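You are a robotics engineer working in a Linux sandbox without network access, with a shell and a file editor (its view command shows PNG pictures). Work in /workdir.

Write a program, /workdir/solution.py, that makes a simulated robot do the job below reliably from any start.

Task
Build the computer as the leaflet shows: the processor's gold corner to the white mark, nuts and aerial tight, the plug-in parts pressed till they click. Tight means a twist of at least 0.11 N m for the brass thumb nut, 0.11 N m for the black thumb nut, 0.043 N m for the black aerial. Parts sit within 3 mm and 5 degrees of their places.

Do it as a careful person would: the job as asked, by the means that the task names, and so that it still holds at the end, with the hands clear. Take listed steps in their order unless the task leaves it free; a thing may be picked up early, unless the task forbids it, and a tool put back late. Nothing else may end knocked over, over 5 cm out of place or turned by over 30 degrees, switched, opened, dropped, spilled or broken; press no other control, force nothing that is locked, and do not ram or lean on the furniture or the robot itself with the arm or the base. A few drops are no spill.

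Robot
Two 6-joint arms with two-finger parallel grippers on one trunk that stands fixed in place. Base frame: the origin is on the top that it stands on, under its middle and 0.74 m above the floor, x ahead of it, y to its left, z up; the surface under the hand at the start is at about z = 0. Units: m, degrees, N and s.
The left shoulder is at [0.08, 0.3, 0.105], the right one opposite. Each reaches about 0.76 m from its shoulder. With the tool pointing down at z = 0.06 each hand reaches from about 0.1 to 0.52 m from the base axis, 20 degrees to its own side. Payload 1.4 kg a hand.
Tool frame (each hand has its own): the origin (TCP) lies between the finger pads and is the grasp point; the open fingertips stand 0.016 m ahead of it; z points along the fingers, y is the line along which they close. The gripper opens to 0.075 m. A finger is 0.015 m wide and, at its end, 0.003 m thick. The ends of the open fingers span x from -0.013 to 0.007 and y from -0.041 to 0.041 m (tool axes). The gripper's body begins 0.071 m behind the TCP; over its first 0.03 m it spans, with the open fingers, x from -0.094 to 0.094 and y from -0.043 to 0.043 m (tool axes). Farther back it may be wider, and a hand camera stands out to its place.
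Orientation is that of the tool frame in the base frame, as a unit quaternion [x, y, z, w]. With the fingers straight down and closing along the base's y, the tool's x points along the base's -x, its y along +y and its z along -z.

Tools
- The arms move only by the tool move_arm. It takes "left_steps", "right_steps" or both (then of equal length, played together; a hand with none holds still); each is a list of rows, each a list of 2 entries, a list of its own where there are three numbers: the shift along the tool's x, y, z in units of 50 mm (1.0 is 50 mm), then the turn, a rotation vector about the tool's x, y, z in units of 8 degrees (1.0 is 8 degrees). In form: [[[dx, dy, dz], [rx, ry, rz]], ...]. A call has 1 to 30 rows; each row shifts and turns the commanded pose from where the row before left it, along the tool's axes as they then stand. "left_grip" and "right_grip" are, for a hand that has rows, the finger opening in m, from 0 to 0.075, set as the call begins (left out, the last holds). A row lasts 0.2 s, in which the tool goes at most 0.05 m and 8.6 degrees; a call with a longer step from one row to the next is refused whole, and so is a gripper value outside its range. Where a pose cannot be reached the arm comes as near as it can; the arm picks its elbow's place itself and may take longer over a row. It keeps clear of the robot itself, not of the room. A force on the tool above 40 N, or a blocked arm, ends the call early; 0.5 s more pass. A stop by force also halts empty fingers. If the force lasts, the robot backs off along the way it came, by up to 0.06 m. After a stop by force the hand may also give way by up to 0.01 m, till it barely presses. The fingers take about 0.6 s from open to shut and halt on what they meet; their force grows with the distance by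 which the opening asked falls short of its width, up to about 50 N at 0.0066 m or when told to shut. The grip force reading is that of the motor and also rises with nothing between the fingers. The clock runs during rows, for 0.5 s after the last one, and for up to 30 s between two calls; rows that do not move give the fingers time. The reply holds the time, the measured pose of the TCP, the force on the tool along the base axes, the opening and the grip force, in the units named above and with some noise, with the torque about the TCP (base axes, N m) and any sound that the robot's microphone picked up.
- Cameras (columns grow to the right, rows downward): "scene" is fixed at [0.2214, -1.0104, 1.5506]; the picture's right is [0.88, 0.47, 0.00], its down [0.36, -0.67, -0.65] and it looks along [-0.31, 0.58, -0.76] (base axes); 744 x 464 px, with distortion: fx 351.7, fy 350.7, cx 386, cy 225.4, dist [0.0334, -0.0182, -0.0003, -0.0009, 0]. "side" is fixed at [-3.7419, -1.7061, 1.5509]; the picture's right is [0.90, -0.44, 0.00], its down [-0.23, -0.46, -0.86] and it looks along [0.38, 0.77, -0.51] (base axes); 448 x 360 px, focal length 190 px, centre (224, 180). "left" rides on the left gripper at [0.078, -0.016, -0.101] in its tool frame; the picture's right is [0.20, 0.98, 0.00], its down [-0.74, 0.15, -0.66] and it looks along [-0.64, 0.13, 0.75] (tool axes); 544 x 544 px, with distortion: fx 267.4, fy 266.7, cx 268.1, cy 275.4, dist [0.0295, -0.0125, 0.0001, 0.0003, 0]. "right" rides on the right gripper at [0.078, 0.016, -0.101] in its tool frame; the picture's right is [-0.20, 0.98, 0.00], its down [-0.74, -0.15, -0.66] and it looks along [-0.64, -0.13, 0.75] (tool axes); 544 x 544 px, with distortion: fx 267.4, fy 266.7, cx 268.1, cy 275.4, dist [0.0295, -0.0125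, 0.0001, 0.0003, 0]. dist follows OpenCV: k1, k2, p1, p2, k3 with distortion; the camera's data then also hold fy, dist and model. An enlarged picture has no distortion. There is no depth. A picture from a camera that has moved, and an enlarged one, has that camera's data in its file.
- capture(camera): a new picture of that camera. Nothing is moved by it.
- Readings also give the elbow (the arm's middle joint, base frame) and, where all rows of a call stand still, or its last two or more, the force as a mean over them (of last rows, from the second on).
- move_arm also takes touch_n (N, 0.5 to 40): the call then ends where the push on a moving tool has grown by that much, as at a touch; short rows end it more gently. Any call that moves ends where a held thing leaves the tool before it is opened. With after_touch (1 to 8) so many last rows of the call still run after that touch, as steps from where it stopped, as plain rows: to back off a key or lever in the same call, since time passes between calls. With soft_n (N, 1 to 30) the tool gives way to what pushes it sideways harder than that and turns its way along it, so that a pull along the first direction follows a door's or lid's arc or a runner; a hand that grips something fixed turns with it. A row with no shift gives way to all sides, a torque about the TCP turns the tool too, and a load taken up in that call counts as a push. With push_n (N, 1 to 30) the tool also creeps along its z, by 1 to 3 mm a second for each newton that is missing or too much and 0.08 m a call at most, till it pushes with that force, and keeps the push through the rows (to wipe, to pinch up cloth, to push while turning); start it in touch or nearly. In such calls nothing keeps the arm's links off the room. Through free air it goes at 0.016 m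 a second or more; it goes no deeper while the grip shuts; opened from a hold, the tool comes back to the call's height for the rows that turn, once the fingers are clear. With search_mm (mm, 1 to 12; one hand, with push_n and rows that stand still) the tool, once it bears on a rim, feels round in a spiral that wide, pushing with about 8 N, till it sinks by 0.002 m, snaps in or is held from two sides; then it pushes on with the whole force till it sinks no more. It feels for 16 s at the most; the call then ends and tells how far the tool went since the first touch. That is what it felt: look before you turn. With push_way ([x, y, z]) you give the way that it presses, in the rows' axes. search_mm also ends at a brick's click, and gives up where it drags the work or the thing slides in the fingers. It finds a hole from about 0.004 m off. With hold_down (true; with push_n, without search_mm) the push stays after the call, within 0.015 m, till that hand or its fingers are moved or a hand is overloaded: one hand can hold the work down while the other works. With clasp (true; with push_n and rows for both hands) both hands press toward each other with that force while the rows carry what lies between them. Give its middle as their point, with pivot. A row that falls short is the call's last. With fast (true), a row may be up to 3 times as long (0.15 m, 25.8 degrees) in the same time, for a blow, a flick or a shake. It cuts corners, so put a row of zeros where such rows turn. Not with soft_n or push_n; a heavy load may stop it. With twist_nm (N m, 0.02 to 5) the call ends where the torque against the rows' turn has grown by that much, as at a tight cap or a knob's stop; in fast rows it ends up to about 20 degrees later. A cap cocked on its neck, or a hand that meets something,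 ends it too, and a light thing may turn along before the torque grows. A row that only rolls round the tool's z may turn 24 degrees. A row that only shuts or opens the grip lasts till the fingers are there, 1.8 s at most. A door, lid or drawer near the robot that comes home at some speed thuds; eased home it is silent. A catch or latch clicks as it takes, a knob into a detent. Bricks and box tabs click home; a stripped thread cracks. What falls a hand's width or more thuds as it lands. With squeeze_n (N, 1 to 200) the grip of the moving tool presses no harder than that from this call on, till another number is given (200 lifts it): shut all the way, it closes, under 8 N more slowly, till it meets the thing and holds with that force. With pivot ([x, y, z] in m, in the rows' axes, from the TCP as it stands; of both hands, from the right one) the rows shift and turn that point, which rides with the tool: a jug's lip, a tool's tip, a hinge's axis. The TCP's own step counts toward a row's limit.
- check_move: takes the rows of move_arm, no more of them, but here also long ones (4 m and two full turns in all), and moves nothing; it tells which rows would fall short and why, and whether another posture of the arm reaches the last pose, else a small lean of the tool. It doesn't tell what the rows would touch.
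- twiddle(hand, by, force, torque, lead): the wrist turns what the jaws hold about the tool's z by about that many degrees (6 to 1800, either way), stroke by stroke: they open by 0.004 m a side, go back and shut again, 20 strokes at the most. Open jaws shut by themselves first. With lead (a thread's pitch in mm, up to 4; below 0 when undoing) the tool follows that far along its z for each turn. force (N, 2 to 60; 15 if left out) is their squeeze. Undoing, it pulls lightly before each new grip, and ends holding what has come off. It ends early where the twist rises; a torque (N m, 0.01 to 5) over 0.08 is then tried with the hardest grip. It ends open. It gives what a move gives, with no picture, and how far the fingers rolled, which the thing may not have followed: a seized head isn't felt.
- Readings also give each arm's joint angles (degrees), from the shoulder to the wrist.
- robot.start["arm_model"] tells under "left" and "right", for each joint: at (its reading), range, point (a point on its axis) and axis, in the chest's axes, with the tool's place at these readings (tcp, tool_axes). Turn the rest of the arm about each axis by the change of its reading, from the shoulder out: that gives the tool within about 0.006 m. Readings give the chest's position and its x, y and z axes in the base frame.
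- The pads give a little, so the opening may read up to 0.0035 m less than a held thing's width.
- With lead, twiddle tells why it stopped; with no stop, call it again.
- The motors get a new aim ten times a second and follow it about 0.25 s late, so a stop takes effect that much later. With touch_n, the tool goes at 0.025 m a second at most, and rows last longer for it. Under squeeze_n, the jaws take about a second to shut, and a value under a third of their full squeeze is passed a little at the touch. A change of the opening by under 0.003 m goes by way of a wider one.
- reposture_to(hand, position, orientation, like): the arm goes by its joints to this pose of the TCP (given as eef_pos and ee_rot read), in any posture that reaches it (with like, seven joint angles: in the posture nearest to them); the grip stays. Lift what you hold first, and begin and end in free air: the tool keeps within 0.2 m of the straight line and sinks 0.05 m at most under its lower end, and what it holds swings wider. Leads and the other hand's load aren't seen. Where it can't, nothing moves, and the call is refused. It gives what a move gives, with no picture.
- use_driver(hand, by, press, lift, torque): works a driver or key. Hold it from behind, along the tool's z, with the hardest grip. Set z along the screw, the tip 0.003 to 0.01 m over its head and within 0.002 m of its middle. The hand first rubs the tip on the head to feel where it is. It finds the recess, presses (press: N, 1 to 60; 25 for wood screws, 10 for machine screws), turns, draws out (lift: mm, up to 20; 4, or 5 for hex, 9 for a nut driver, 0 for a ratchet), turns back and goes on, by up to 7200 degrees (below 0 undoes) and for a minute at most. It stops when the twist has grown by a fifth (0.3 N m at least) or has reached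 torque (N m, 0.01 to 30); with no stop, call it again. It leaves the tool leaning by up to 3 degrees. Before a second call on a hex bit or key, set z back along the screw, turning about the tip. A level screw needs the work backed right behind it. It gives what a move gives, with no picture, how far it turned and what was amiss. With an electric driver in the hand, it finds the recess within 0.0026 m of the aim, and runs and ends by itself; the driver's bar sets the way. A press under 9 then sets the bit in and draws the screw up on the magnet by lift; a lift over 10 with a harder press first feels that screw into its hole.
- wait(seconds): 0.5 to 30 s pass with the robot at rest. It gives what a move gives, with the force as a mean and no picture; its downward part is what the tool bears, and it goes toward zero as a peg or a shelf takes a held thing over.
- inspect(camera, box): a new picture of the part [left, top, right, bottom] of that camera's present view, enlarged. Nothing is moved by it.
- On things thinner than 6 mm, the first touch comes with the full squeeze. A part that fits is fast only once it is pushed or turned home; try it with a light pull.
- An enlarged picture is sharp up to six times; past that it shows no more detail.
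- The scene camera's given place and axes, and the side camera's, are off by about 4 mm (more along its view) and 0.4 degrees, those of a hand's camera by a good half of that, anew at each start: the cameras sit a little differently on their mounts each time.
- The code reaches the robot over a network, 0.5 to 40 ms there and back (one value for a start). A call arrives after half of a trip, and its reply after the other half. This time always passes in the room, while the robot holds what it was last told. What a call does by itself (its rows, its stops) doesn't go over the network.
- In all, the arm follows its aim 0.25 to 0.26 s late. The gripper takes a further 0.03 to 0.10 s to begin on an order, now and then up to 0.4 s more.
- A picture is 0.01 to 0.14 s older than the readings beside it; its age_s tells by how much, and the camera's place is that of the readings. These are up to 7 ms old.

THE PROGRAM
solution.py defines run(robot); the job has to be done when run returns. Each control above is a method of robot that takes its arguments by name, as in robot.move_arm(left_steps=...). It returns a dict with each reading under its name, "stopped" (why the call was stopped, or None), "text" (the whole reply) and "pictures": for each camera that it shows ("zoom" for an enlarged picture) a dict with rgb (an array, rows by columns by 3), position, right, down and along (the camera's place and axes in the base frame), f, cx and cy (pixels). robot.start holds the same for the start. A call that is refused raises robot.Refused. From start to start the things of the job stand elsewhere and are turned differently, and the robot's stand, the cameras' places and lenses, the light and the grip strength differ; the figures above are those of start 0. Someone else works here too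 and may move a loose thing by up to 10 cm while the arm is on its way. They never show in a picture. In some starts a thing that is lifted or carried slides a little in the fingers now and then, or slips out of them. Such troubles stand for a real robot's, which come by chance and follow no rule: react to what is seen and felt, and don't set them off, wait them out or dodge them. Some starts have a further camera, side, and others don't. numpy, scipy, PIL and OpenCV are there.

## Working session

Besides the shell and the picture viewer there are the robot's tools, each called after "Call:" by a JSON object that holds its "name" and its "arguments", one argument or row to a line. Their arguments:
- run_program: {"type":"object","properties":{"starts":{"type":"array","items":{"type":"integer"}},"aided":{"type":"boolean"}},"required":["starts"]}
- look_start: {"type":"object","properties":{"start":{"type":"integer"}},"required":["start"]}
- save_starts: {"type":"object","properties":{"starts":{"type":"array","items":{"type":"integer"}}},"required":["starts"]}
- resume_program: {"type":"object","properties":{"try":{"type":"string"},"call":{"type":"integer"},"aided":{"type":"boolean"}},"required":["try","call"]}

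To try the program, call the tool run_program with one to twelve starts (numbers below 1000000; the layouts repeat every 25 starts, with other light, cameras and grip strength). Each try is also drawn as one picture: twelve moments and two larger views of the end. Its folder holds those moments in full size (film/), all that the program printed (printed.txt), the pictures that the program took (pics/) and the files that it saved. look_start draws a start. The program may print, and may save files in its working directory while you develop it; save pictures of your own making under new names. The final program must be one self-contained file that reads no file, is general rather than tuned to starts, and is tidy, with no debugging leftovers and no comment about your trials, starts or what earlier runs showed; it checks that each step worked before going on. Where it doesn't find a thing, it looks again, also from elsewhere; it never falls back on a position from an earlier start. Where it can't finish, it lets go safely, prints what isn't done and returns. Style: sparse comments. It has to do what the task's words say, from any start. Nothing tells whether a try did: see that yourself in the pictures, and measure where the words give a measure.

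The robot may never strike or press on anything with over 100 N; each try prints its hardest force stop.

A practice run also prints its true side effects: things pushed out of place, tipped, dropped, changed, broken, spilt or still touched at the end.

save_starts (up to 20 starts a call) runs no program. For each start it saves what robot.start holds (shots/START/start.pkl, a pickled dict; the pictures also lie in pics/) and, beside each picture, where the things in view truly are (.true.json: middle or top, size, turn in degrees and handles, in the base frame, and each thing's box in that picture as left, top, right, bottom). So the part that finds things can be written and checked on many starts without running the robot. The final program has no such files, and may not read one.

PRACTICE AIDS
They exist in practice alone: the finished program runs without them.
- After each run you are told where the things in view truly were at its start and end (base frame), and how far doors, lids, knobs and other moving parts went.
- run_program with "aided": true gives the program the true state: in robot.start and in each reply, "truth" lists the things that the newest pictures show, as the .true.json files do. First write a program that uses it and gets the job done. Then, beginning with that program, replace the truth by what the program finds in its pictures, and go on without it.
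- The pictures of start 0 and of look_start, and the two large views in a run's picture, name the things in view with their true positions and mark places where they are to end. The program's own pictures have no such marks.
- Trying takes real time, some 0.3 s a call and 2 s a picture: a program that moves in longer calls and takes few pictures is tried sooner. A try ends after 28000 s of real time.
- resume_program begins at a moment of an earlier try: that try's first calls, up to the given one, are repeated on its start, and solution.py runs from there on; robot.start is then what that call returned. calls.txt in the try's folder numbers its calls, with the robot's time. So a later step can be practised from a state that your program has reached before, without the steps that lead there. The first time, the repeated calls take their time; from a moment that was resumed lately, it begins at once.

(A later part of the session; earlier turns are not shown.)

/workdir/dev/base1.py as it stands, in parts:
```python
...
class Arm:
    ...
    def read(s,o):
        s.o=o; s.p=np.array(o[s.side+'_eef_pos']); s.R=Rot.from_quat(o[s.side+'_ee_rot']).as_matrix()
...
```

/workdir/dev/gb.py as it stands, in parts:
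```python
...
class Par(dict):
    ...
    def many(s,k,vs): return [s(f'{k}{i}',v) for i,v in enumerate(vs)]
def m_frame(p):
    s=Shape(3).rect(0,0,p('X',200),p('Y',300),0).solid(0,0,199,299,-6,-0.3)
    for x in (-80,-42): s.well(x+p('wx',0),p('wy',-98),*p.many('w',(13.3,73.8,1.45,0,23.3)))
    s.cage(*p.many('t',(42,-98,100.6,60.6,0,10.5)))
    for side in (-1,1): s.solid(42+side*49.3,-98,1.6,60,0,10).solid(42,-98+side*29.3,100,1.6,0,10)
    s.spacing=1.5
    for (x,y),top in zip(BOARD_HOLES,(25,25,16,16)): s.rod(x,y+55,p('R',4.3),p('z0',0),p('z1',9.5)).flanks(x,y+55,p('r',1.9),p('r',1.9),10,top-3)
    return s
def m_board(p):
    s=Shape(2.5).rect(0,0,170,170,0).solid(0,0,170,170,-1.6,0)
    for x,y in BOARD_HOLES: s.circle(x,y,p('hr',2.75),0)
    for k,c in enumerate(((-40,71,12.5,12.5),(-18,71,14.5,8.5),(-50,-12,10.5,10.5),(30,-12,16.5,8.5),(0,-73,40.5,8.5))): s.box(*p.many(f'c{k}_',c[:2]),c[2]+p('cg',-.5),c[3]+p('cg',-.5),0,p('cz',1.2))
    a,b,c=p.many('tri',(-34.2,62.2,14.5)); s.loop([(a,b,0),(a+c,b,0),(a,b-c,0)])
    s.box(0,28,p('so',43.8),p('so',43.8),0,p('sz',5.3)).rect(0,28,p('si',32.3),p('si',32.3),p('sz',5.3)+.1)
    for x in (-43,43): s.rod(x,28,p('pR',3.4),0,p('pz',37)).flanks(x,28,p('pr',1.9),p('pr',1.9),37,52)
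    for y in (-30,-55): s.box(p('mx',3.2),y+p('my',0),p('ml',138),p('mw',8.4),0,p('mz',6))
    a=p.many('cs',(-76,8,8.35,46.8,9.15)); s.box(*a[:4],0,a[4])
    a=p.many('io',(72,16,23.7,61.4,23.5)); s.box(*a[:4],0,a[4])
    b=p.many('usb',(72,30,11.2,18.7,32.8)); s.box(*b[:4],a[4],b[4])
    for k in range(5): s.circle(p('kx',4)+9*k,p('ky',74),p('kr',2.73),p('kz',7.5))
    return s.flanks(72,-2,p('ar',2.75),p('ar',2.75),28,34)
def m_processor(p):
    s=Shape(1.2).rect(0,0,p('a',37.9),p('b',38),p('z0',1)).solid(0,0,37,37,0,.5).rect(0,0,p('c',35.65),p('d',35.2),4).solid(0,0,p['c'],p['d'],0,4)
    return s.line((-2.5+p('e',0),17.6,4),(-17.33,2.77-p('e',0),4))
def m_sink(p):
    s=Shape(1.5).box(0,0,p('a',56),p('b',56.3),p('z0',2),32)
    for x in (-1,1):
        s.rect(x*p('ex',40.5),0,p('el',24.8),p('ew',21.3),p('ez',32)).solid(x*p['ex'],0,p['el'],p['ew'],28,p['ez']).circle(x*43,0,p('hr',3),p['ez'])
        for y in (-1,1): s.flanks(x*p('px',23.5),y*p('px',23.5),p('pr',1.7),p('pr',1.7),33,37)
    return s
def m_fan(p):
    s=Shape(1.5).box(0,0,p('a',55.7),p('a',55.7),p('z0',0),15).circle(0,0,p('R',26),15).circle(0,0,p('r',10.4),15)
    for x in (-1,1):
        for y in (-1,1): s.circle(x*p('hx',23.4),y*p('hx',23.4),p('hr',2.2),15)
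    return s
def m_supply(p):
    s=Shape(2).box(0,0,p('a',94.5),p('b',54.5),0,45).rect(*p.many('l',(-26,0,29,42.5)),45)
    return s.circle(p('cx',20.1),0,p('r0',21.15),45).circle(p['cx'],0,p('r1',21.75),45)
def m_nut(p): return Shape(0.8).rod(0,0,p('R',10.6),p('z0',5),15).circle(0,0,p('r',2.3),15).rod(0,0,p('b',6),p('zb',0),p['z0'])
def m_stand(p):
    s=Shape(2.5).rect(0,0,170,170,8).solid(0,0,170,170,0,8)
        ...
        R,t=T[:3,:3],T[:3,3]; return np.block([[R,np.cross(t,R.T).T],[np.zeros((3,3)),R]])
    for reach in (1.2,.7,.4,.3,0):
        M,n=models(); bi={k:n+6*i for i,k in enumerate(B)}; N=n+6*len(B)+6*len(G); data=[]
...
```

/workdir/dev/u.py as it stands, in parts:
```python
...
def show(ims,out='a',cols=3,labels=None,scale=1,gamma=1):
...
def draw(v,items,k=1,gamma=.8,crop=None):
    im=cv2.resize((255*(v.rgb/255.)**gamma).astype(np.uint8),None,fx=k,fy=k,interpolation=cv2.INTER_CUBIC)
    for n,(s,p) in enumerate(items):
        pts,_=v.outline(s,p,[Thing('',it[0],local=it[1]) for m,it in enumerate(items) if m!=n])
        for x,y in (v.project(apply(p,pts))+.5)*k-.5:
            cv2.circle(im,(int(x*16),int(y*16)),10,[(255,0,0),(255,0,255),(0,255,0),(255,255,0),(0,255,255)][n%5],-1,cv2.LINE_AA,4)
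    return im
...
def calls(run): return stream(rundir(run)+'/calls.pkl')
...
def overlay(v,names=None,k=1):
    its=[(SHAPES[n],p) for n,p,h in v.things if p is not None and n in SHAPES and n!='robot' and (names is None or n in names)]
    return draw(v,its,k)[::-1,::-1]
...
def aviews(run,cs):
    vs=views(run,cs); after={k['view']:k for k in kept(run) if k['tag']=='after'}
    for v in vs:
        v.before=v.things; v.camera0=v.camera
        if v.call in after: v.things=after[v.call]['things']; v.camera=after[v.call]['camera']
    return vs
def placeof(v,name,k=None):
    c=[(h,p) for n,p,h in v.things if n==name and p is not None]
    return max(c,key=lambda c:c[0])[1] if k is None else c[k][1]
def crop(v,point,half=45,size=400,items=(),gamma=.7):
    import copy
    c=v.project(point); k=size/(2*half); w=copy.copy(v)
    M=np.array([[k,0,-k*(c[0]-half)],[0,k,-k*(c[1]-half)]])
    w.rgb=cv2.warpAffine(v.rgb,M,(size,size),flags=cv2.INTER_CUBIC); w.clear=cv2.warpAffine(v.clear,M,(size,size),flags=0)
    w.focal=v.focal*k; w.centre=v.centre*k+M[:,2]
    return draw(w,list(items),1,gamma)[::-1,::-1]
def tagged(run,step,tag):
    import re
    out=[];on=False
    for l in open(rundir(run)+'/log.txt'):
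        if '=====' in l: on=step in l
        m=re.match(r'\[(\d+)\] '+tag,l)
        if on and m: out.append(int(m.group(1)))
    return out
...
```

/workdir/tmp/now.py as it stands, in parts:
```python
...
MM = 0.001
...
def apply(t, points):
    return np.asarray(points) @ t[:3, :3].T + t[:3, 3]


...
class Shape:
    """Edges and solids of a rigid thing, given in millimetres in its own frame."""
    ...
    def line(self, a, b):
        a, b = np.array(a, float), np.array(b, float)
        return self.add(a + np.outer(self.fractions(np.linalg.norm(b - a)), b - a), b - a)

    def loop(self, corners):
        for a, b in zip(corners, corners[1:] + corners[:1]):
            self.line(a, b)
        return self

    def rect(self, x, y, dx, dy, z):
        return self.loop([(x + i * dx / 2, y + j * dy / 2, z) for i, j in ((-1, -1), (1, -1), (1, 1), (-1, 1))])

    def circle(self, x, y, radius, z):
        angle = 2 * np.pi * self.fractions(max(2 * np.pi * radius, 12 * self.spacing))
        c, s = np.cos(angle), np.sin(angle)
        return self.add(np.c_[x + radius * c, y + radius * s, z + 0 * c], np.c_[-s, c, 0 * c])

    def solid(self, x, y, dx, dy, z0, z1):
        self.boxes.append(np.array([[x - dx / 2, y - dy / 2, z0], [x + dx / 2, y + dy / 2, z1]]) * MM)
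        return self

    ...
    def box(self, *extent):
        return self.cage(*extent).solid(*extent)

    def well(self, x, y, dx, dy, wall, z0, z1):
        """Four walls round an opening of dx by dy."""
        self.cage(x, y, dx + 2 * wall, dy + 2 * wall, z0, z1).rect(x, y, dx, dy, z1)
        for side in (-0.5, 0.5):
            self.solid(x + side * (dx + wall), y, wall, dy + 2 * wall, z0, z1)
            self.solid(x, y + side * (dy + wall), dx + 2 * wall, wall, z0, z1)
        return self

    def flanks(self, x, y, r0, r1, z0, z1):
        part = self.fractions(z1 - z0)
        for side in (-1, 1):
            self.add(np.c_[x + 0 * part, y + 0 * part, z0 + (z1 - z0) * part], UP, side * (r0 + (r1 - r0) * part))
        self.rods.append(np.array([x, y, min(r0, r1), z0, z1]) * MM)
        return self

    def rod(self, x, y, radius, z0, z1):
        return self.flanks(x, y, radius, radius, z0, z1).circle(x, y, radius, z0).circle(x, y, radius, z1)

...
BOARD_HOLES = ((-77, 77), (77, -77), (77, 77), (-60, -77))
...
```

View /workdir/tmp/a.png

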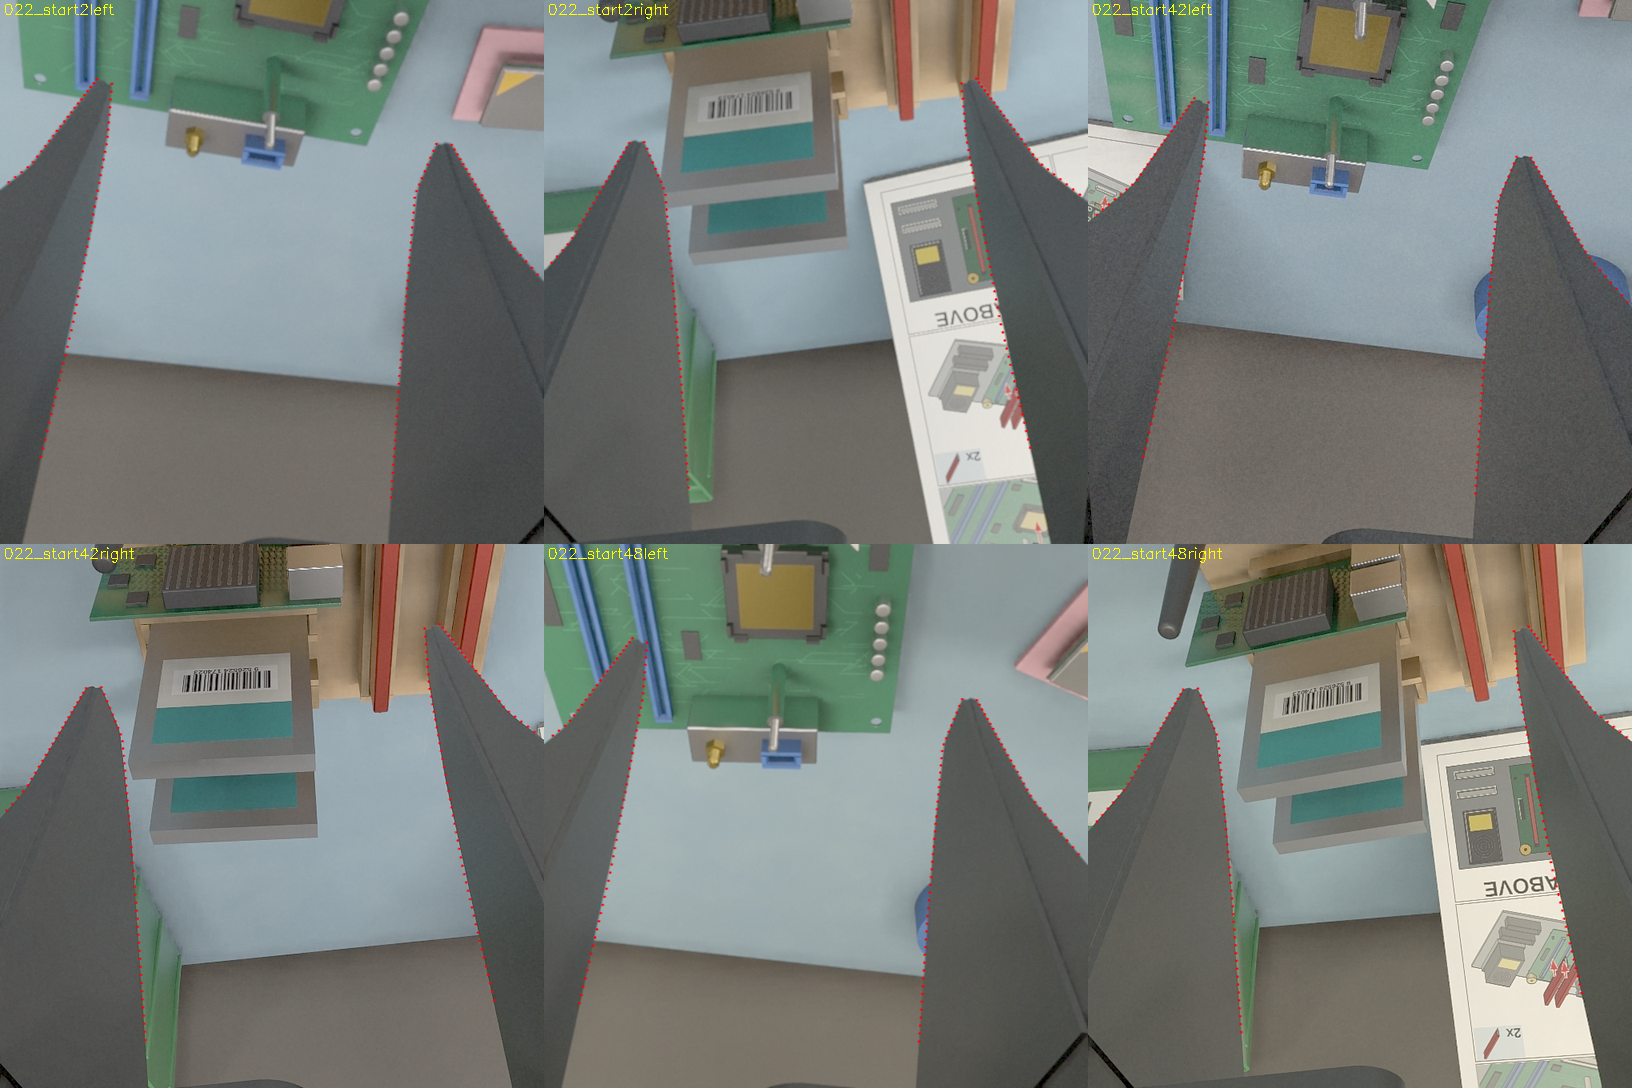

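```bash
cd /workdir && for r in runs/022_*; do dev/lg ${r#runs/} processor | sed '/===== heat/q' | grep 'shut\|held\|check' | cut -c1-140 | sed -n '1,2p;4p'; done; ./py <<'E'
ims=[];lab=[]
for r in ('022_start48','022_start44'):
    c=tagged(r,'processor','held')[1]
    v=aviews(r,[c])[0]; ims+= [draw(v,[(SHAPES['processor'],placeof(v,'processor')),(SHAPES['main board'],placeof(v,'main board'))])[::-1,::-1]]; lab+=[r]
v=aviews('022_start48',[375])[0]; ims.append(overlay(v)); lab.append('check')
for r,step,tag,pt in (('022_start44','power','held',(42,-98,5)),('022_start44','first disk','held',(-60,-98,15)),('022_start44','power','check',(42,-98,5))):
    c=tagged(r,step,tag)[0]; v=aviews(r,[c])[0]; ims.append(overlay(v)); lab.append(step)
show(ims,labels=lab)
E
```

```text
[435] shut 36.3 (-0.22 -0.09 0.08 -0.48 0.12 0.02)
[441] held 0.61 (0.84 -0.33 0.72 -0.07 0.16 0.87) 0.71 (0.93 -0.49 0.43 -0.63 1.09 0.75)
[486] check processor 0.6 (0.18 0.24 0.02 -0.49 -0.23 -0.46)
[322] shut 36.4 (-0.71 -0.95 -0.25 0.16 -0.37 0.05)
[328] held 0.64 (0.06 -0.34 0.29 -0.02 0.2 0.39) 0.6 (-0.27 -0.32 0.07 -0.16 1.89 0.28)
[350] check processor 0.82 (0.66 0.34 -1.02 0.02 -1.42 -0.29)
[341] shut 36.2 (-0.12 -0.6 0.27 -0.09 0.12 0.1)
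[347] held 0.59 (0.09 -0.29 0.22 -0.04 0.15 0.68) 0.71 (-0.02 -0.38 0.33 -0.41 0.98 0.63)
[369] check processor 0.8 (0.74 0.3 -1 -0.07 -1.54 -0.03)
[367] shut 36.3 (0.27 0.09 0.08 -0.01 -0.14 0.01)
[373] held 0.63 (0.06 -0.07 0.32 0.02 0.21 -0.28) 0.69 (-0.12 -0.01 0.56 0.31 0.78 -0.2)
[396] check processor 0.61 (0.8 0.27 -0.83 0.26 -0.4 -0.43)
[416] shut 36.3 (-0.2 -0.38 0.03 0.01 -0.26 0.18)
[422] held 0.68 (0.11 -0.31 0.4 -0.03 0.25 0.47) 0.72 (-0.02 -0.34 0.55 -0.28 0.74 0.41)
[444] check processor 0.55 (0.45 0.17 -0.46 -0.68 -0.31 -0.23)
[570] shut 36.2 (-0.03 0.16 0.71 -0.39 0.1 0.14)
[576] held 0.66 (0.34 -0.05 0.54 0.01 0.27 -0.06) 0.68 (0.26 -0.03 0.59 0.13 0.82 -0.05)
[621] check processor 0.64 (0.89 0.73 -0.8 0.28 -0.41 -0.52)
[419] shut 36.0 (-0.19 0.19 0.8 0.13 -0.08 -0.15)
[425] held 0.69 (1 -0.07 0.8 0.02 0.13 -0.22) 0.71 (1.18 -0.1 0.42 0.17 0.6 -0.13)
[470] check processor 0.65 (0.81 0.57 -0.86 -0.1 -1.25 -0.85)
[299] shut 36.4 (0.44 -0.03 -0.05 -0.19 -0.33 0.03)
[305] held 0.64 (0.32 -0.2 0.49 -0.01 0.18 0.07) 0.66 (0.19 -0.19 0.63 -0.05 0.46 0.07)
[328] check processor 0.8 (0.43 0.18 -0.98 0.06 -1.43 0.01)
[312] shut 36.2 (-0.54 0.63 -0.06 -0.3 0.27 -0.22)
[318] held 0.55 (1 -0.26 0.74 -0.04 0.06 0.36) 0.69 (0.92 -0.33 0.82 -0.25 1.1 0.32)
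[363] check processor 0.6 (0.95 0.45 -0.87 -0.2 -0.63 0.45)
[324] shut 36.2 (0.06 0.57 1.68 -0.34 0.14 0.09)
[330] held 0.55 (0.57 -0.17 0.44 -0.03 0.08 0.22) 0.78 (0.81 -0.54 0.25 -0.82 0.97 0.98)
[375] check processor 0.55 (0.69 -1.04 0.25 -2.82 -0.83 -1.2)
```

View /workdir/tmp/a.png

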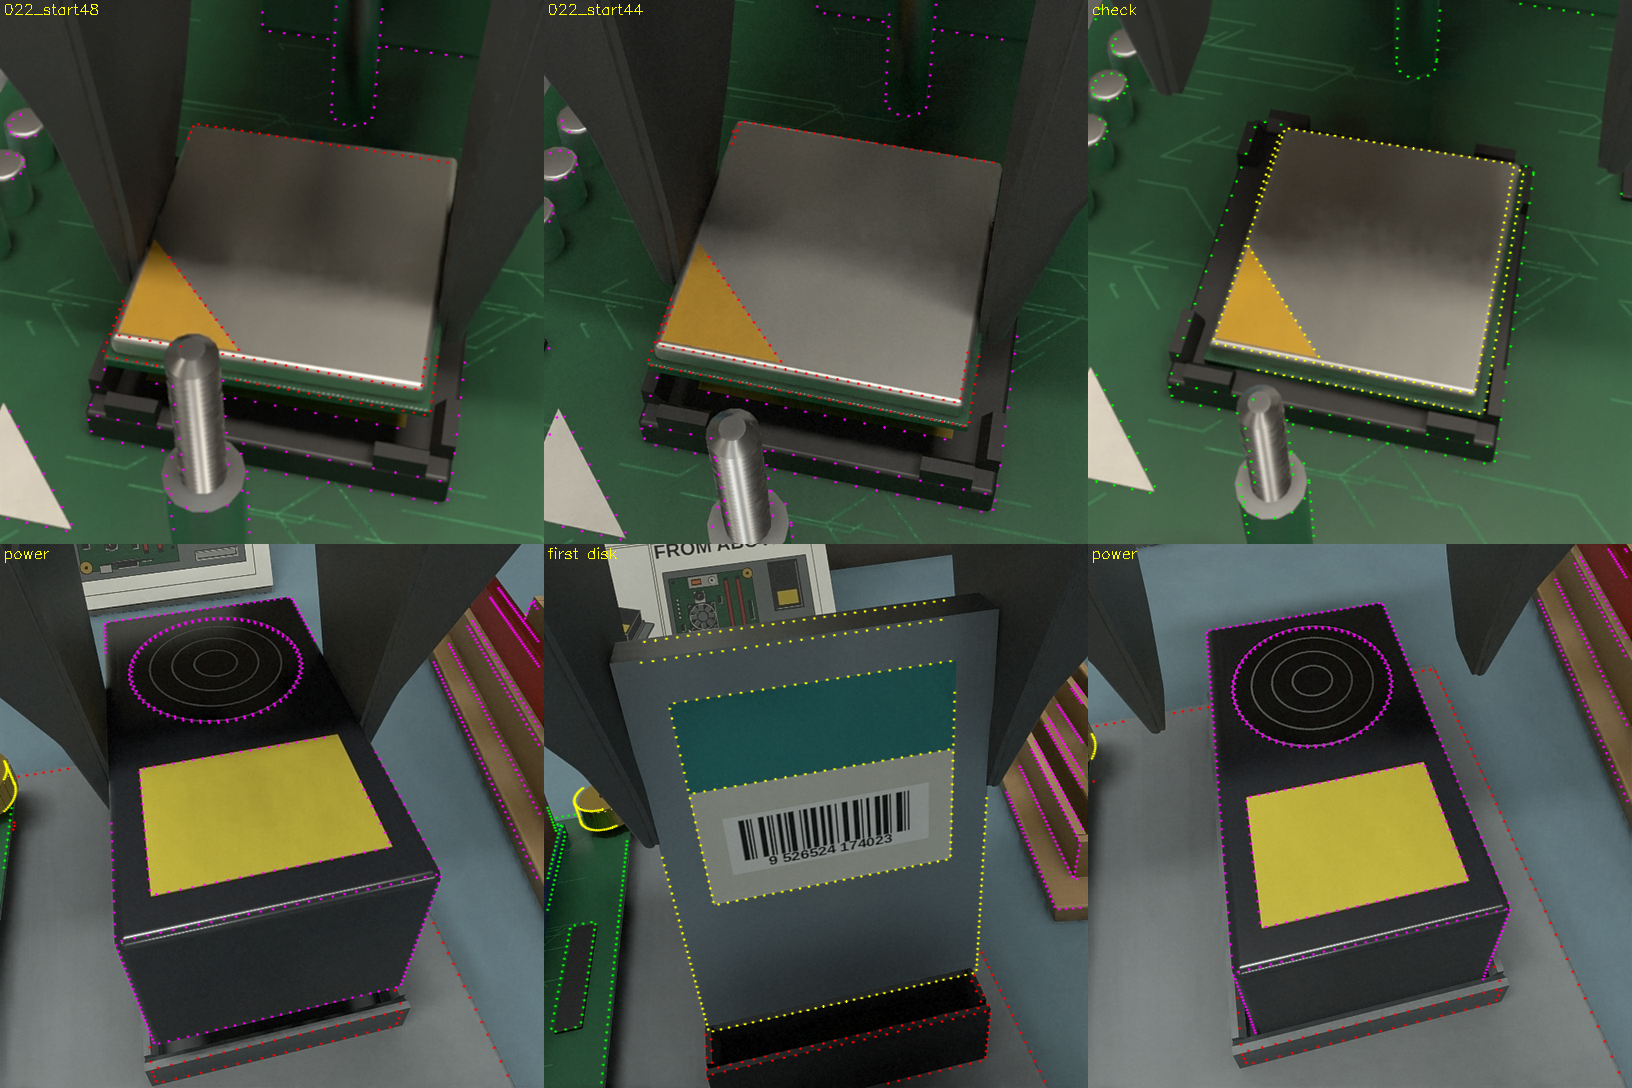

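```bash
cd /workdir && ./py <<'E'
ims=[];lab=[]
r='022_start44'
for step,tag,k,name,pt,half in (('processor','held',1,'processor',(-19,-19,2),45),('processor','spot',0,'processor',(-19,-19,2),45),('processor','check',0,'processor',(-19,-19,2),50),('processor','check',0,'processor',(19,19,2),50),
    ('power','held',1,'frame',(-9,-68,6),40),('power','check',0,'frame',(-9,-129,6),40),('first disk','held',1,'frame',(-48,-62,20),45),('second disk','check',0,'frame',(-86,-134,16),55)):
    c=tagged(r,step,tag)[k]; v=aviews(r,[c])[0]; P=placeof(v,name)
    ims.append(crop(v,apply(P,np.array(pt)*MM),half,450,[(SHAPES[name],P)],gamma=.45 if 'disk' in step else .7)); lab.append(step+tag)
show(ims,labels=lab,cols=4)
print([t for t in calls(r)[0][3]['truth'] if t['name'] in('processor','computer frame')])
E
```

```text
[{'name': 'processor', 'centre': [0.453, 0.452, 0.018], 'size': [0.038, 0.038, 0.004], 'yaw': 37.0, 'tilt': 0, 'foot_top_z': [0.016, 0.02]}, {'name': 'computer frame', 'centre': [0.35, 0.0, 0.016], 'size': [0.3, 0.2, 0.032], 'yaw': -90.0, 'tilt': 0, 'foot_top_z': [0.0, 0.032]}]
```

View /workdir/tmp/a.png

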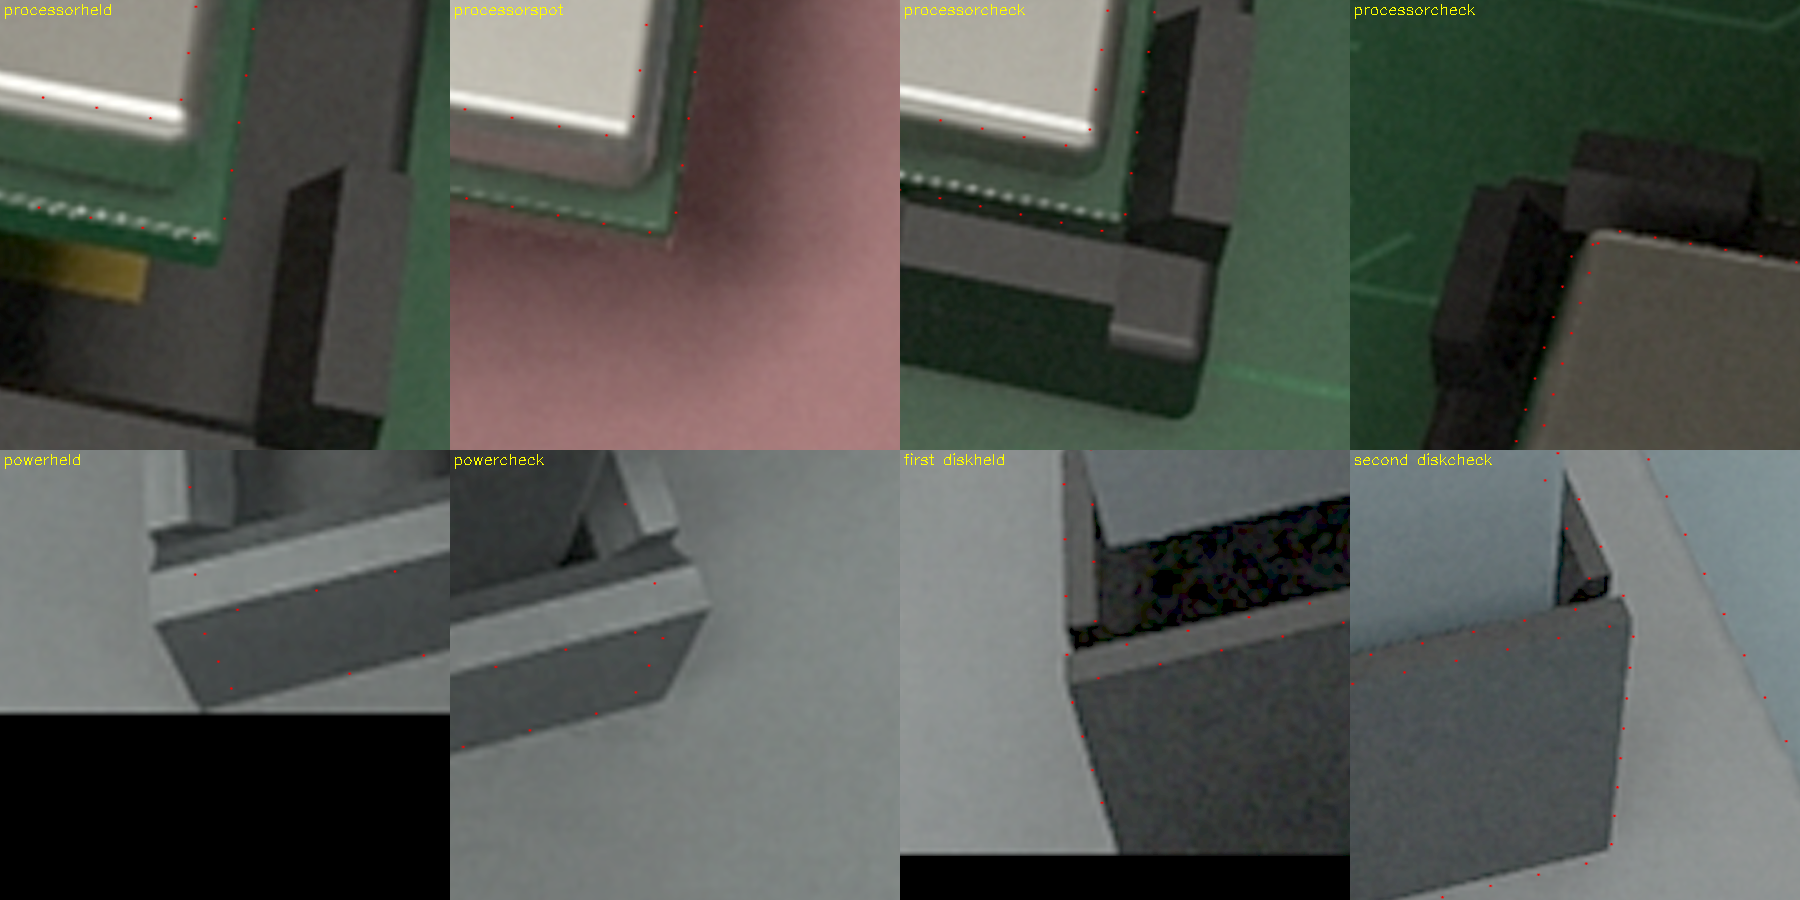

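```bash
cd /workdir && ./py <<'E'
ims=[];lab=[]
r='022_start44'
for step,tag,k,name,pt,half in (('brass nut A','held',0,'frame',(-77,132,24),150),('brass nut B','held',1,'frame',(77,-22,24),190),('boot','spot',-1,'parts stand',(-16,-38,12),60),('network','spot',0,'network card',(0,0,28),230),
    ('boot','held',1,'boot stick',(0,0,22),230),('boot','check',0,'boot stick',(0,0,25),200),('second memory','held',1,'memory stick',(-50,0,12),150),('main board','base',-1,'frame',(-77,132,10),40))):
    c=tagged(r,step,tag)[max(k,0)]-(k<0 and step=='boot'); v=aviews(r,[c])[0]; P=placeof(v,name)
    its=[(SHAPES[n],p) for n,p,h in v.things if p is not None and (n==name or h)]
    ims.append(crop(v,apply(P,np.array(pt)*MM),half,450,its,gamma=.6)); lab.append(step+tag)
show(ims,labels=lab,cols=4)
E
```

```text
  File "/workdir/dev/_tmp7770.py", line 5
    ('boot','held',1,'boot stick',(0,0,22),230),('boot','check',0,'boot stick',(0,0,25),200),('second memory','held',1,'memory stick',(-50,0,12),150),('main board','base',-1,'frame',(-77,132,10),40))):
                                                                                                                                                                                                       ^
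SyntaxError: unmatched ')'
```

View /workdir/tmp/a.png

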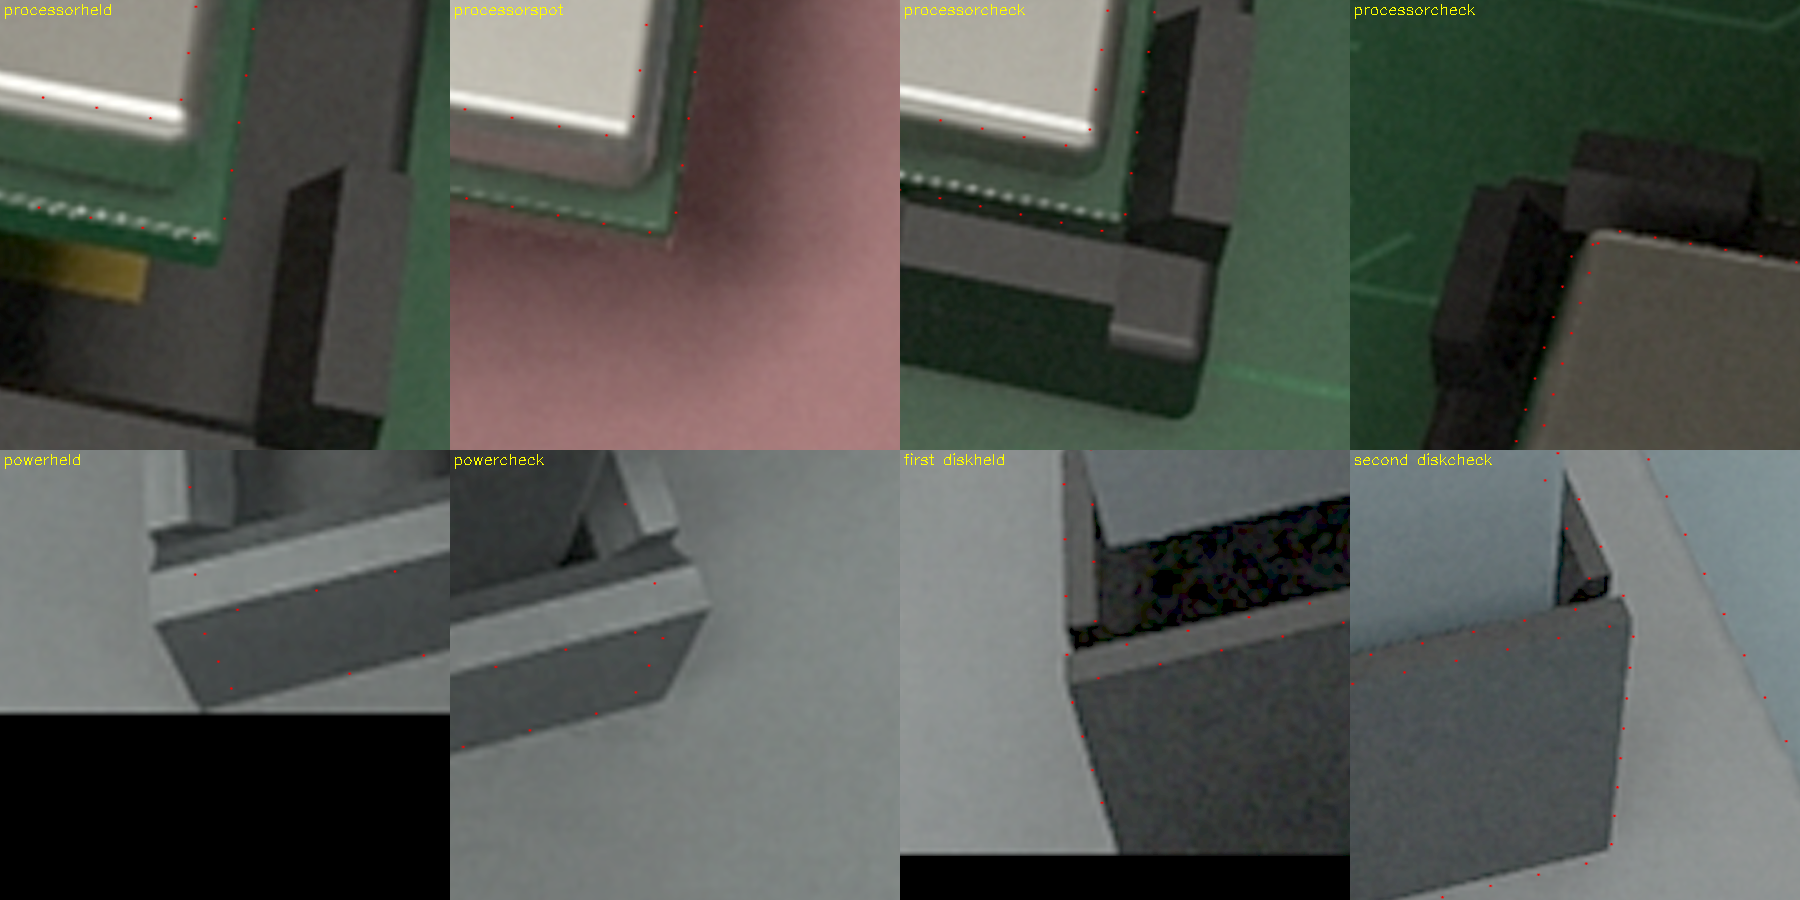

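```bash
cd /workdir && ./py <<'E'
ims=[];lab=[]
r='022_start44'
L=[('brass nut A','held',0,'frame',(-77,132,24),150),('brass nut B','held',1,'frame',(77,-22,24),190),('boot','spot',-1,'parts stand',(-16,-38,12),60),('network','spot',0,'network card',(0,0,28),230),
    ('boot','held',1,'boot stick',(0,0,22),230),('boot','check',0,'boot stick',(0,0,25),200),('second memory','held',1,'memory stick',(-50,0,12),150),('brass nut A','check',0,'frame',(-77,132,20),150)]
for step,tag,k,name,pt,half in L:
    c=tagged(r,step,tag)[max(k,0)]-(k<0 and step=='boot'); v=aviews(r,[c])[0]; P=placeof(v,name)
    its=[(SHAPES[n],p) for n,p,h in v.things if p is not None and (n==name or h)]
    ims.append(crop(v,apply(P,np.array(pt)*MM),half,450,its,gamma=.6)); lab.append(step+tag)
show(ims,labels=lab,cols=4)
E
```

```text
(no output)
```

View /workdir/tmp/a.png

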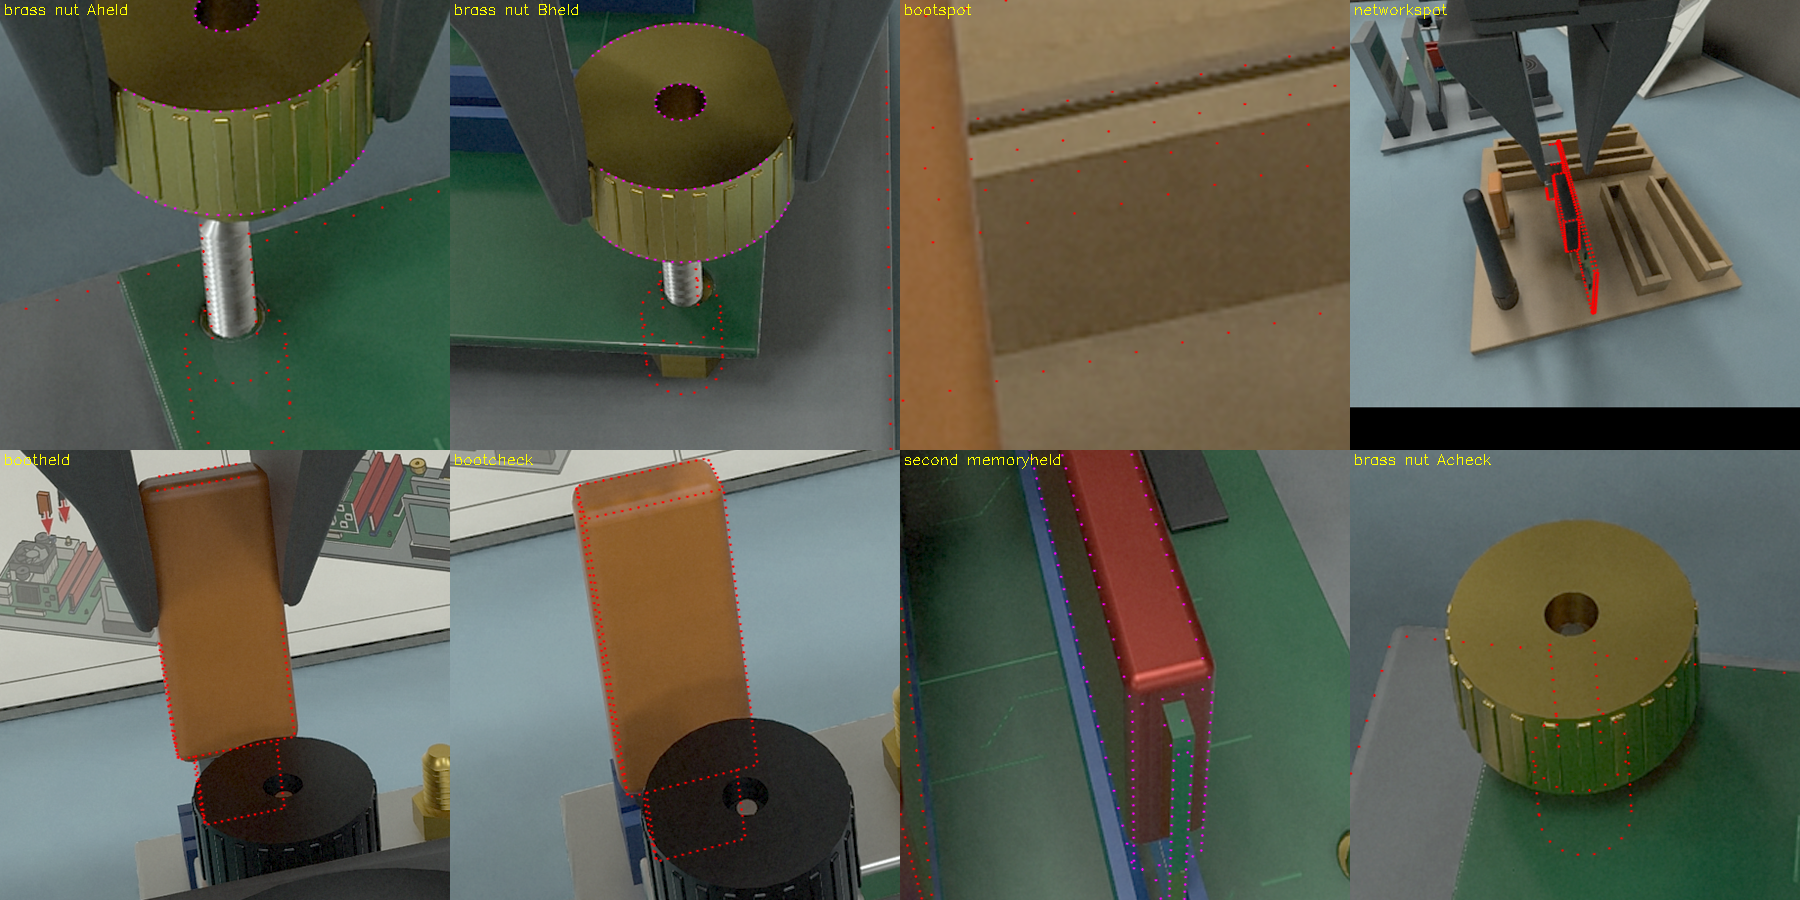

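```bash
cd /workdir && python - <<'E'
import re
s=open('dev/gb.py').read()
a=s.index('def m_frame'); b=s.index('MAKE={')
new='''def m_frame(p):
    s=Shape(3).rect(0,0,200+p('X',-.7),300+p('X',-.7),p('Z',-.3)).solid(0,0,198,298,-6,-1.5)
    for x in (-80,-42): s.well(x,-98,*p.many('w',(13.6,74.2,1.5)),0,p('wz',23.6))
    s.well(42,-98,*p.many('t',(99.6,59.6,1.8)),0,p('tz',10.5))
    s.spacing=1.5
    for (x,y),top in zip(BOARD_HOLES,(23,23,15,15)): s.flanks(x,y+55,p('R',4.),p('R',4.),0,9.5).flanks(x,y+55,1.95,1.95,10,top)
    return s
def m_board(p):
    s=Shape(2.5).rect(0,0,170,170,0).solid(0,0,170,170,-1.6,0)
    for x,y in BOARD_HOLES: s.circle(x,y,p('hr',2.67),0)
    for k,c in enumerate(((-40,71.1,12.5,12.5),(-18,71.1,14.5,8.5),(-50,-12,10.5,10.5),(30,-12,16.5,8.5),(0,-73,40.5,8.5))): s.rect(*c,p('cz',.3))
    a,b,c=p.many('tri',(-34.07,62.3,14.35)); s.loop([(a,b,0),(a+c,b,0),(a,b-c,0)])
    s.box(0,28,p('so',43.7),p('so',43.8),0,p('sz',5.4)).rect(0,28,p('si',32.3),p('si',32.3),p('sz',5.3)+.1)
    for x in (-43,43): s.rod(x,28,p('pR',3.4),0,p('pz',36.8)).flanks(x,28,p('pr',1.85),p('pr',1.9),37,52)
    for y in (-30,-55): s.box(p('mx',3.7),y+p('my',0),p('ml',139),p('mw',8.4),0,p('mz',6))
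    a=p.many('cs',(-76,8,8.35,46.8,9.15)); s.box(*a[:4],0,a[4])
    a=p.many('io',(72,16,23.4,61.7,23.5)); s.box(*a[:4],0,a[4])
    b=p.many('usb',(72,30,11.2,18.7,32.8)); s.box(*b[:4],a[4],b[4])
    for k in range(5): s.circle(p('kx',4)+9*k,p('ky',74),p('kr',2.73),p('kz',7.5))
    return s.flanks(72,-2,p('ar',2.85),p('ar',2.75),28,34)
def m_processor(p):
    s=Shape(1.2).box(0,0,38,38,0,p('z0',1)).rect(0,0,p('c',35.5),p('c',35.2),p('z',3.8)).solid(0,0,p['c'],p['c'],0,p['z'])
    s.spacing=.6; a,b=p('a',17.3),p('b',2.6); z=p('tz',4.05)
    return s.loop([(-b,a,z),(-a,b,z),(-a,a,z)])
def m_sink(p):
    s=Shape(1.5).box(0,0,56,56,p('z0',3),32)
    for x in (-1,1):
        s.rect(x*p('ex',40.5),0,p('el',24.8),p('ew',21.3),p('ez',32)).solid(x*p['ex'],0,p['el'],p['ew'],28,p['ez']).circle(x*43,0,p('hr',3),p['ez'])
        for y in (-1,1): s.flanks(x*p('px',23.5),y*p('px',23.5),p('pr',1.7),p('pr',1.7),33,37)
    return s
def m_fan(p):
    s=Shape(1.5).box(0,0,p('a',55.9),p('a',55.7),p('z0',.4),15).circle(0,0,p('R',26),15).circle(0,0,p('r',10.4),15)
    for x in (-1,1):
        for y in (-1,1): s.circle(x*p('hx',23.4),y*p('hx',23.4),p('hr',2.1),15)
    return s
def m_supply(p):
    s=Shape(2).box(0,0,95+p('g',-.7),55+p('g',0),p('z0',0),p('z1',44.7)).rect(*p.many('l',(-26,0,29,42.2)),45)
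    return s.circle(p('cx',20.1),0,p('r0',21),45)
def m_nut(p): return Shape(0.8).rod(0,0,p('R',10.53),p('z0',5.1),15).circle(0,0,p('r',2.25),15)
def m_stand(p):
    s=Shape(2.5).rect(0,0,p('a',169.5),p('a',0),p('z',7.5)).solid(0,0,168,168,0,6)
    for k,y in enumerate((66,30)): s.well(0,y,*p.many('m',(134.8,8.2,3.75)),8,p('mz',26))
    for k,x in enumerate((24,66)): s.well(x,-38,*p.many('d',(11.6,72.1,3.7)),8,p('dz',24))
    return s.well(-64,-12,*p.many('s',(6.5,13.9,3.7)),8,p('sz',16)).well(p('cx',-16),-38,*p.many('c',(3.2,42,3.7)),8,p('cz',18.4))
def m_memory(p): return Shape(1.5).box(0,0,p('l',127.2),p('w',6.5),p('z0',10),p('z1',33.9)).box(0,0,133,p('t',1.7),0,p('h',31))
def m_disk(p):
    x=-p('t',9.65)/2; w=p('lw',27.1); a,b,c=p.many('z',(40.3,70.4,90.6))
    return Shape(2).box(0,0,p['t'],70,p('z0',0),100).line((x,-w,b),(x,w,b)).loop([(x,-w,a),(x,w,a),(x,w,c),(x,-w,c)])
def m_card(p):
    s=Shape(2).box(0,p('y',-1.2),1.6,p('l',93.5),p('z0',11),62); a=p.many('h',(8.1,-2.3,34.7,28,59.7)); s.box(-.8-a[0]/2,a[1],a[0],*a[2:])
    a=p.many('p',(12.9,36.2,19.8,22.8,39,42,58.5))
    return s.box(-.8-a[0]/2,a[1],a[0],a[2],a[3],a[4]).box(-.8-a[0]/2,a[1],a[0],a[2],a[5],a[6]).box(0,0,1.6,p('tl',40),0,p['z0'])
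def m_stick(p): return Shape(1).box(0,0,p('t',7.6),p('w',17.6),p('z0',12.2),p('z1',51.5)).box(0,0,4.5,12,0,p['z0'])
def m_aerial(p):
    s=Shape(1.5).rod(0,0,p('R',7.2),p('z0',.6),p('z1',18.6)); a,b=p('r0',6.6),p('dr',.71)
    for k in range(4): s.flanks(0,0,a-b*k,a-b-b*k,18+19.25*k,37.25+19.25*k)
    return s
'''
s=s[:a]+new+s[b:]
s=s.replace("for reach in (1.2,.7,.4,.3,0):","for reach in (1.5,.8,.5,.3,0):")
open('dev/gb.py','w').write(s)
E
cd dev && timeout 570 python gb.py > ../tmp/gb.txt 2>&1; sed -n '/^reach 0 /,$p' ../tmp/gb.txt
```

```text
reach 0 0.21638215214578826
frame X=-0.59 Z=-0.11 w0=14.54 w1=76.03 w2=0.26 wz=25.32 t0=101.77 t1=60.65 t2=0.10 tz=11.44 R=4.24
     seat [0. 0. 0. 0. 0. 0.] sd [0.   0.   0.   0.   0.   0.01]
main board hr=2.57 cz=0.59 tri0=-34.05 tri1=62.33 tri2=14.34 so=43.67 sz=5.49 si=32.26 pR=3.43 pz=36.82 pr=1.80 mx=3.97 my=-0.08 ml=139.66 mw=8.38 mz=6.00 cs0=-76.02 cs1=7.93 cs2=8.31 cs3=46.77 cs4=9.04 io0=71.92 io1=16.01 io2=23.40 io3=61.74 io4=23.53 usb0=72.13 usb1=30.09 usb2=11.36 usb3=18.66 usb4=32.85 kx=4.02 ky=74.17 kr=2.76 kz=7.59 ar=2.88
     seat [ 0.64 -0.3  -0.12  0.    0.   -0.02] sd [0.34 0.46 0.07 0.   0.   0.07]
processor z0=-0.00 c=35.90 z=3.34 a=17.91 b=2.48 tz=3.27
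     seat [ 1.54  0.3  -1.21  0.   -0.56 -0.04] sd [0.42 0.58 0.9  0.39 0.3  0.5 ]
heat sink z0=3.42 ex=40.43 el=24.87 ew=21.37 ez=32.04 hr=2.93 px=23.48 pr=1.63
     seat [-0.1  -0.42 -0.05  0.02 -0.02 -0.22] sd [0.5  0.52 0.16 0.15 0.07 0.14]
fan a=55.93 z0=0.44 R=26.10 r=10.41 hx=23.41 hr=2.11
     seat [ 0.34 -0.5   0.    0.02  0.03 -0.21] sd [0.64 0.5  0.04 0.14 0.15 0.21]
power supply g=-1.11 z0=-0.88 z1=43.83 l0=-26.71 l1=0.00 l2=28.73 l3=41.57 cx=18.94 r0=20.67
     seat [-0.66 -0.29  0.58 -0.45  0.4  -0.6 ] sd [0.9  0.38 1.05 0.1  0.24 0.23]
brass nut R=10.52 z0=5.14 r=2.23
     seat [ 0.    0.   -0.16  0.    0.    0.  ] sd [0.   0.   0.12 0.   0.   0.  ]
black nut R=10.53 z0=5.05 r=2.27
     seat [-0.01  0.01 -0.07  0.    0.   -0.01] sd [0.01 0.01 0.15 0.   0.   0.  ]
parts stand a=169.74 z=7.29 m0=134.52 m1=8.20 m2=3.76 mz=25.96 d0=11.56 d1=71.96 d2=3.68 dz=23.92 s0=6.43 s1=13.81 s2=3.63 sz=16.06 cx=-15.98 c0=2.78 c1=38.04 c2=3.68 cz=18.48
     stand [0. 0. 0. 0. 0. 0.] sd [0. 0. 0. 0. 0. 0.]
memory stick l=126.95 w=6.59 z0=6.90 z1=32.65 t=1.68 h=29.91
     seat [ 0.76 -0.06  0.92 -0.06  0.08 -0.  ] sd [0.04 0.08 0.03 0.19 0.06 0.13]
     stand [ 0.4  -0.04 -0.51  0.01 -0.72 -0.05] sd [0.7  0.36 1.18 0.11 0.78 0.28]
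disk t=9.57 lw=27.03 z0=40.91 z1=70.73 z2=90.78
     seat [-0.1   0.16 -0.07  0.12  0.07  0.31] sd [0.08 0.05 0.16 0.06 0.09 0.16]
     stand [-0.07 -0.09  0.02  0.06 -0.08 -0.05] sd [0.14 0.11 0.12 0.06 0.2  0.09]
network card y=-0.03 l=93.08 z0=11.17 h0=8.01 h1=-1.06 h2=34.32 h3=27.94 h4=59.67 p0=12.94 p1=37.38 p2=19.78 p3=22.83 p4=39.68 p5=39.68 p6=58.49 tl=41.83
     seat [-0.01 -1.4   0.19  0.18 -0.12  0.  ] sd [0.11 0.03 0.09 0.02 0.08 0.3 ]
     stand [ 0.32  0.4  -0.26  0.07  0.44 -0.01] sd [0.22 0.17 0.47 0.1  0.24 0.1 ]
boot stick t=7.75 w=17.55 z0=11.37 z1=50.72
     seat [-0.05  0.26  0.74  0.04 -0.42 -2.46] sd [0.05 0.06 0.08 0.42 0.28 0.54]
     stand [0. 0. 0. 0. 0. 0.] sd [0.47 0.57 0.82 0.14 0.47 1.33]
aerial R=7.17 z0=0.74 z1=18.71 r0=6.55 dr=0.71
     seat [-0.01  0.    0.06  0.    0.   -0.  ] sd [0.   0.01 0.04 0.   0.   0.  ]
     stand [-0.07  0.   -0.02  0.    0.    0.  ] sd [0.15 0.2  0.32 0.07 0.23 0.  ]
board [('0', [0.85, -0.15]), ('11', [0.3, 0.57]), ('2', [-0.18, 0.12]), ('26', [0.33, 0.73]), ('31', [0.72, -0.64]), ('34', [0.72, -0.12]), ('38', [-0.18, -0.46]), ('40', [0.72, -0.57]), ('42', [0.73, -0.65]), ('44', [0.26, 0.19]), ('46', [0.56, -0.49]), ('48', [0.73, -0.58])]
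```

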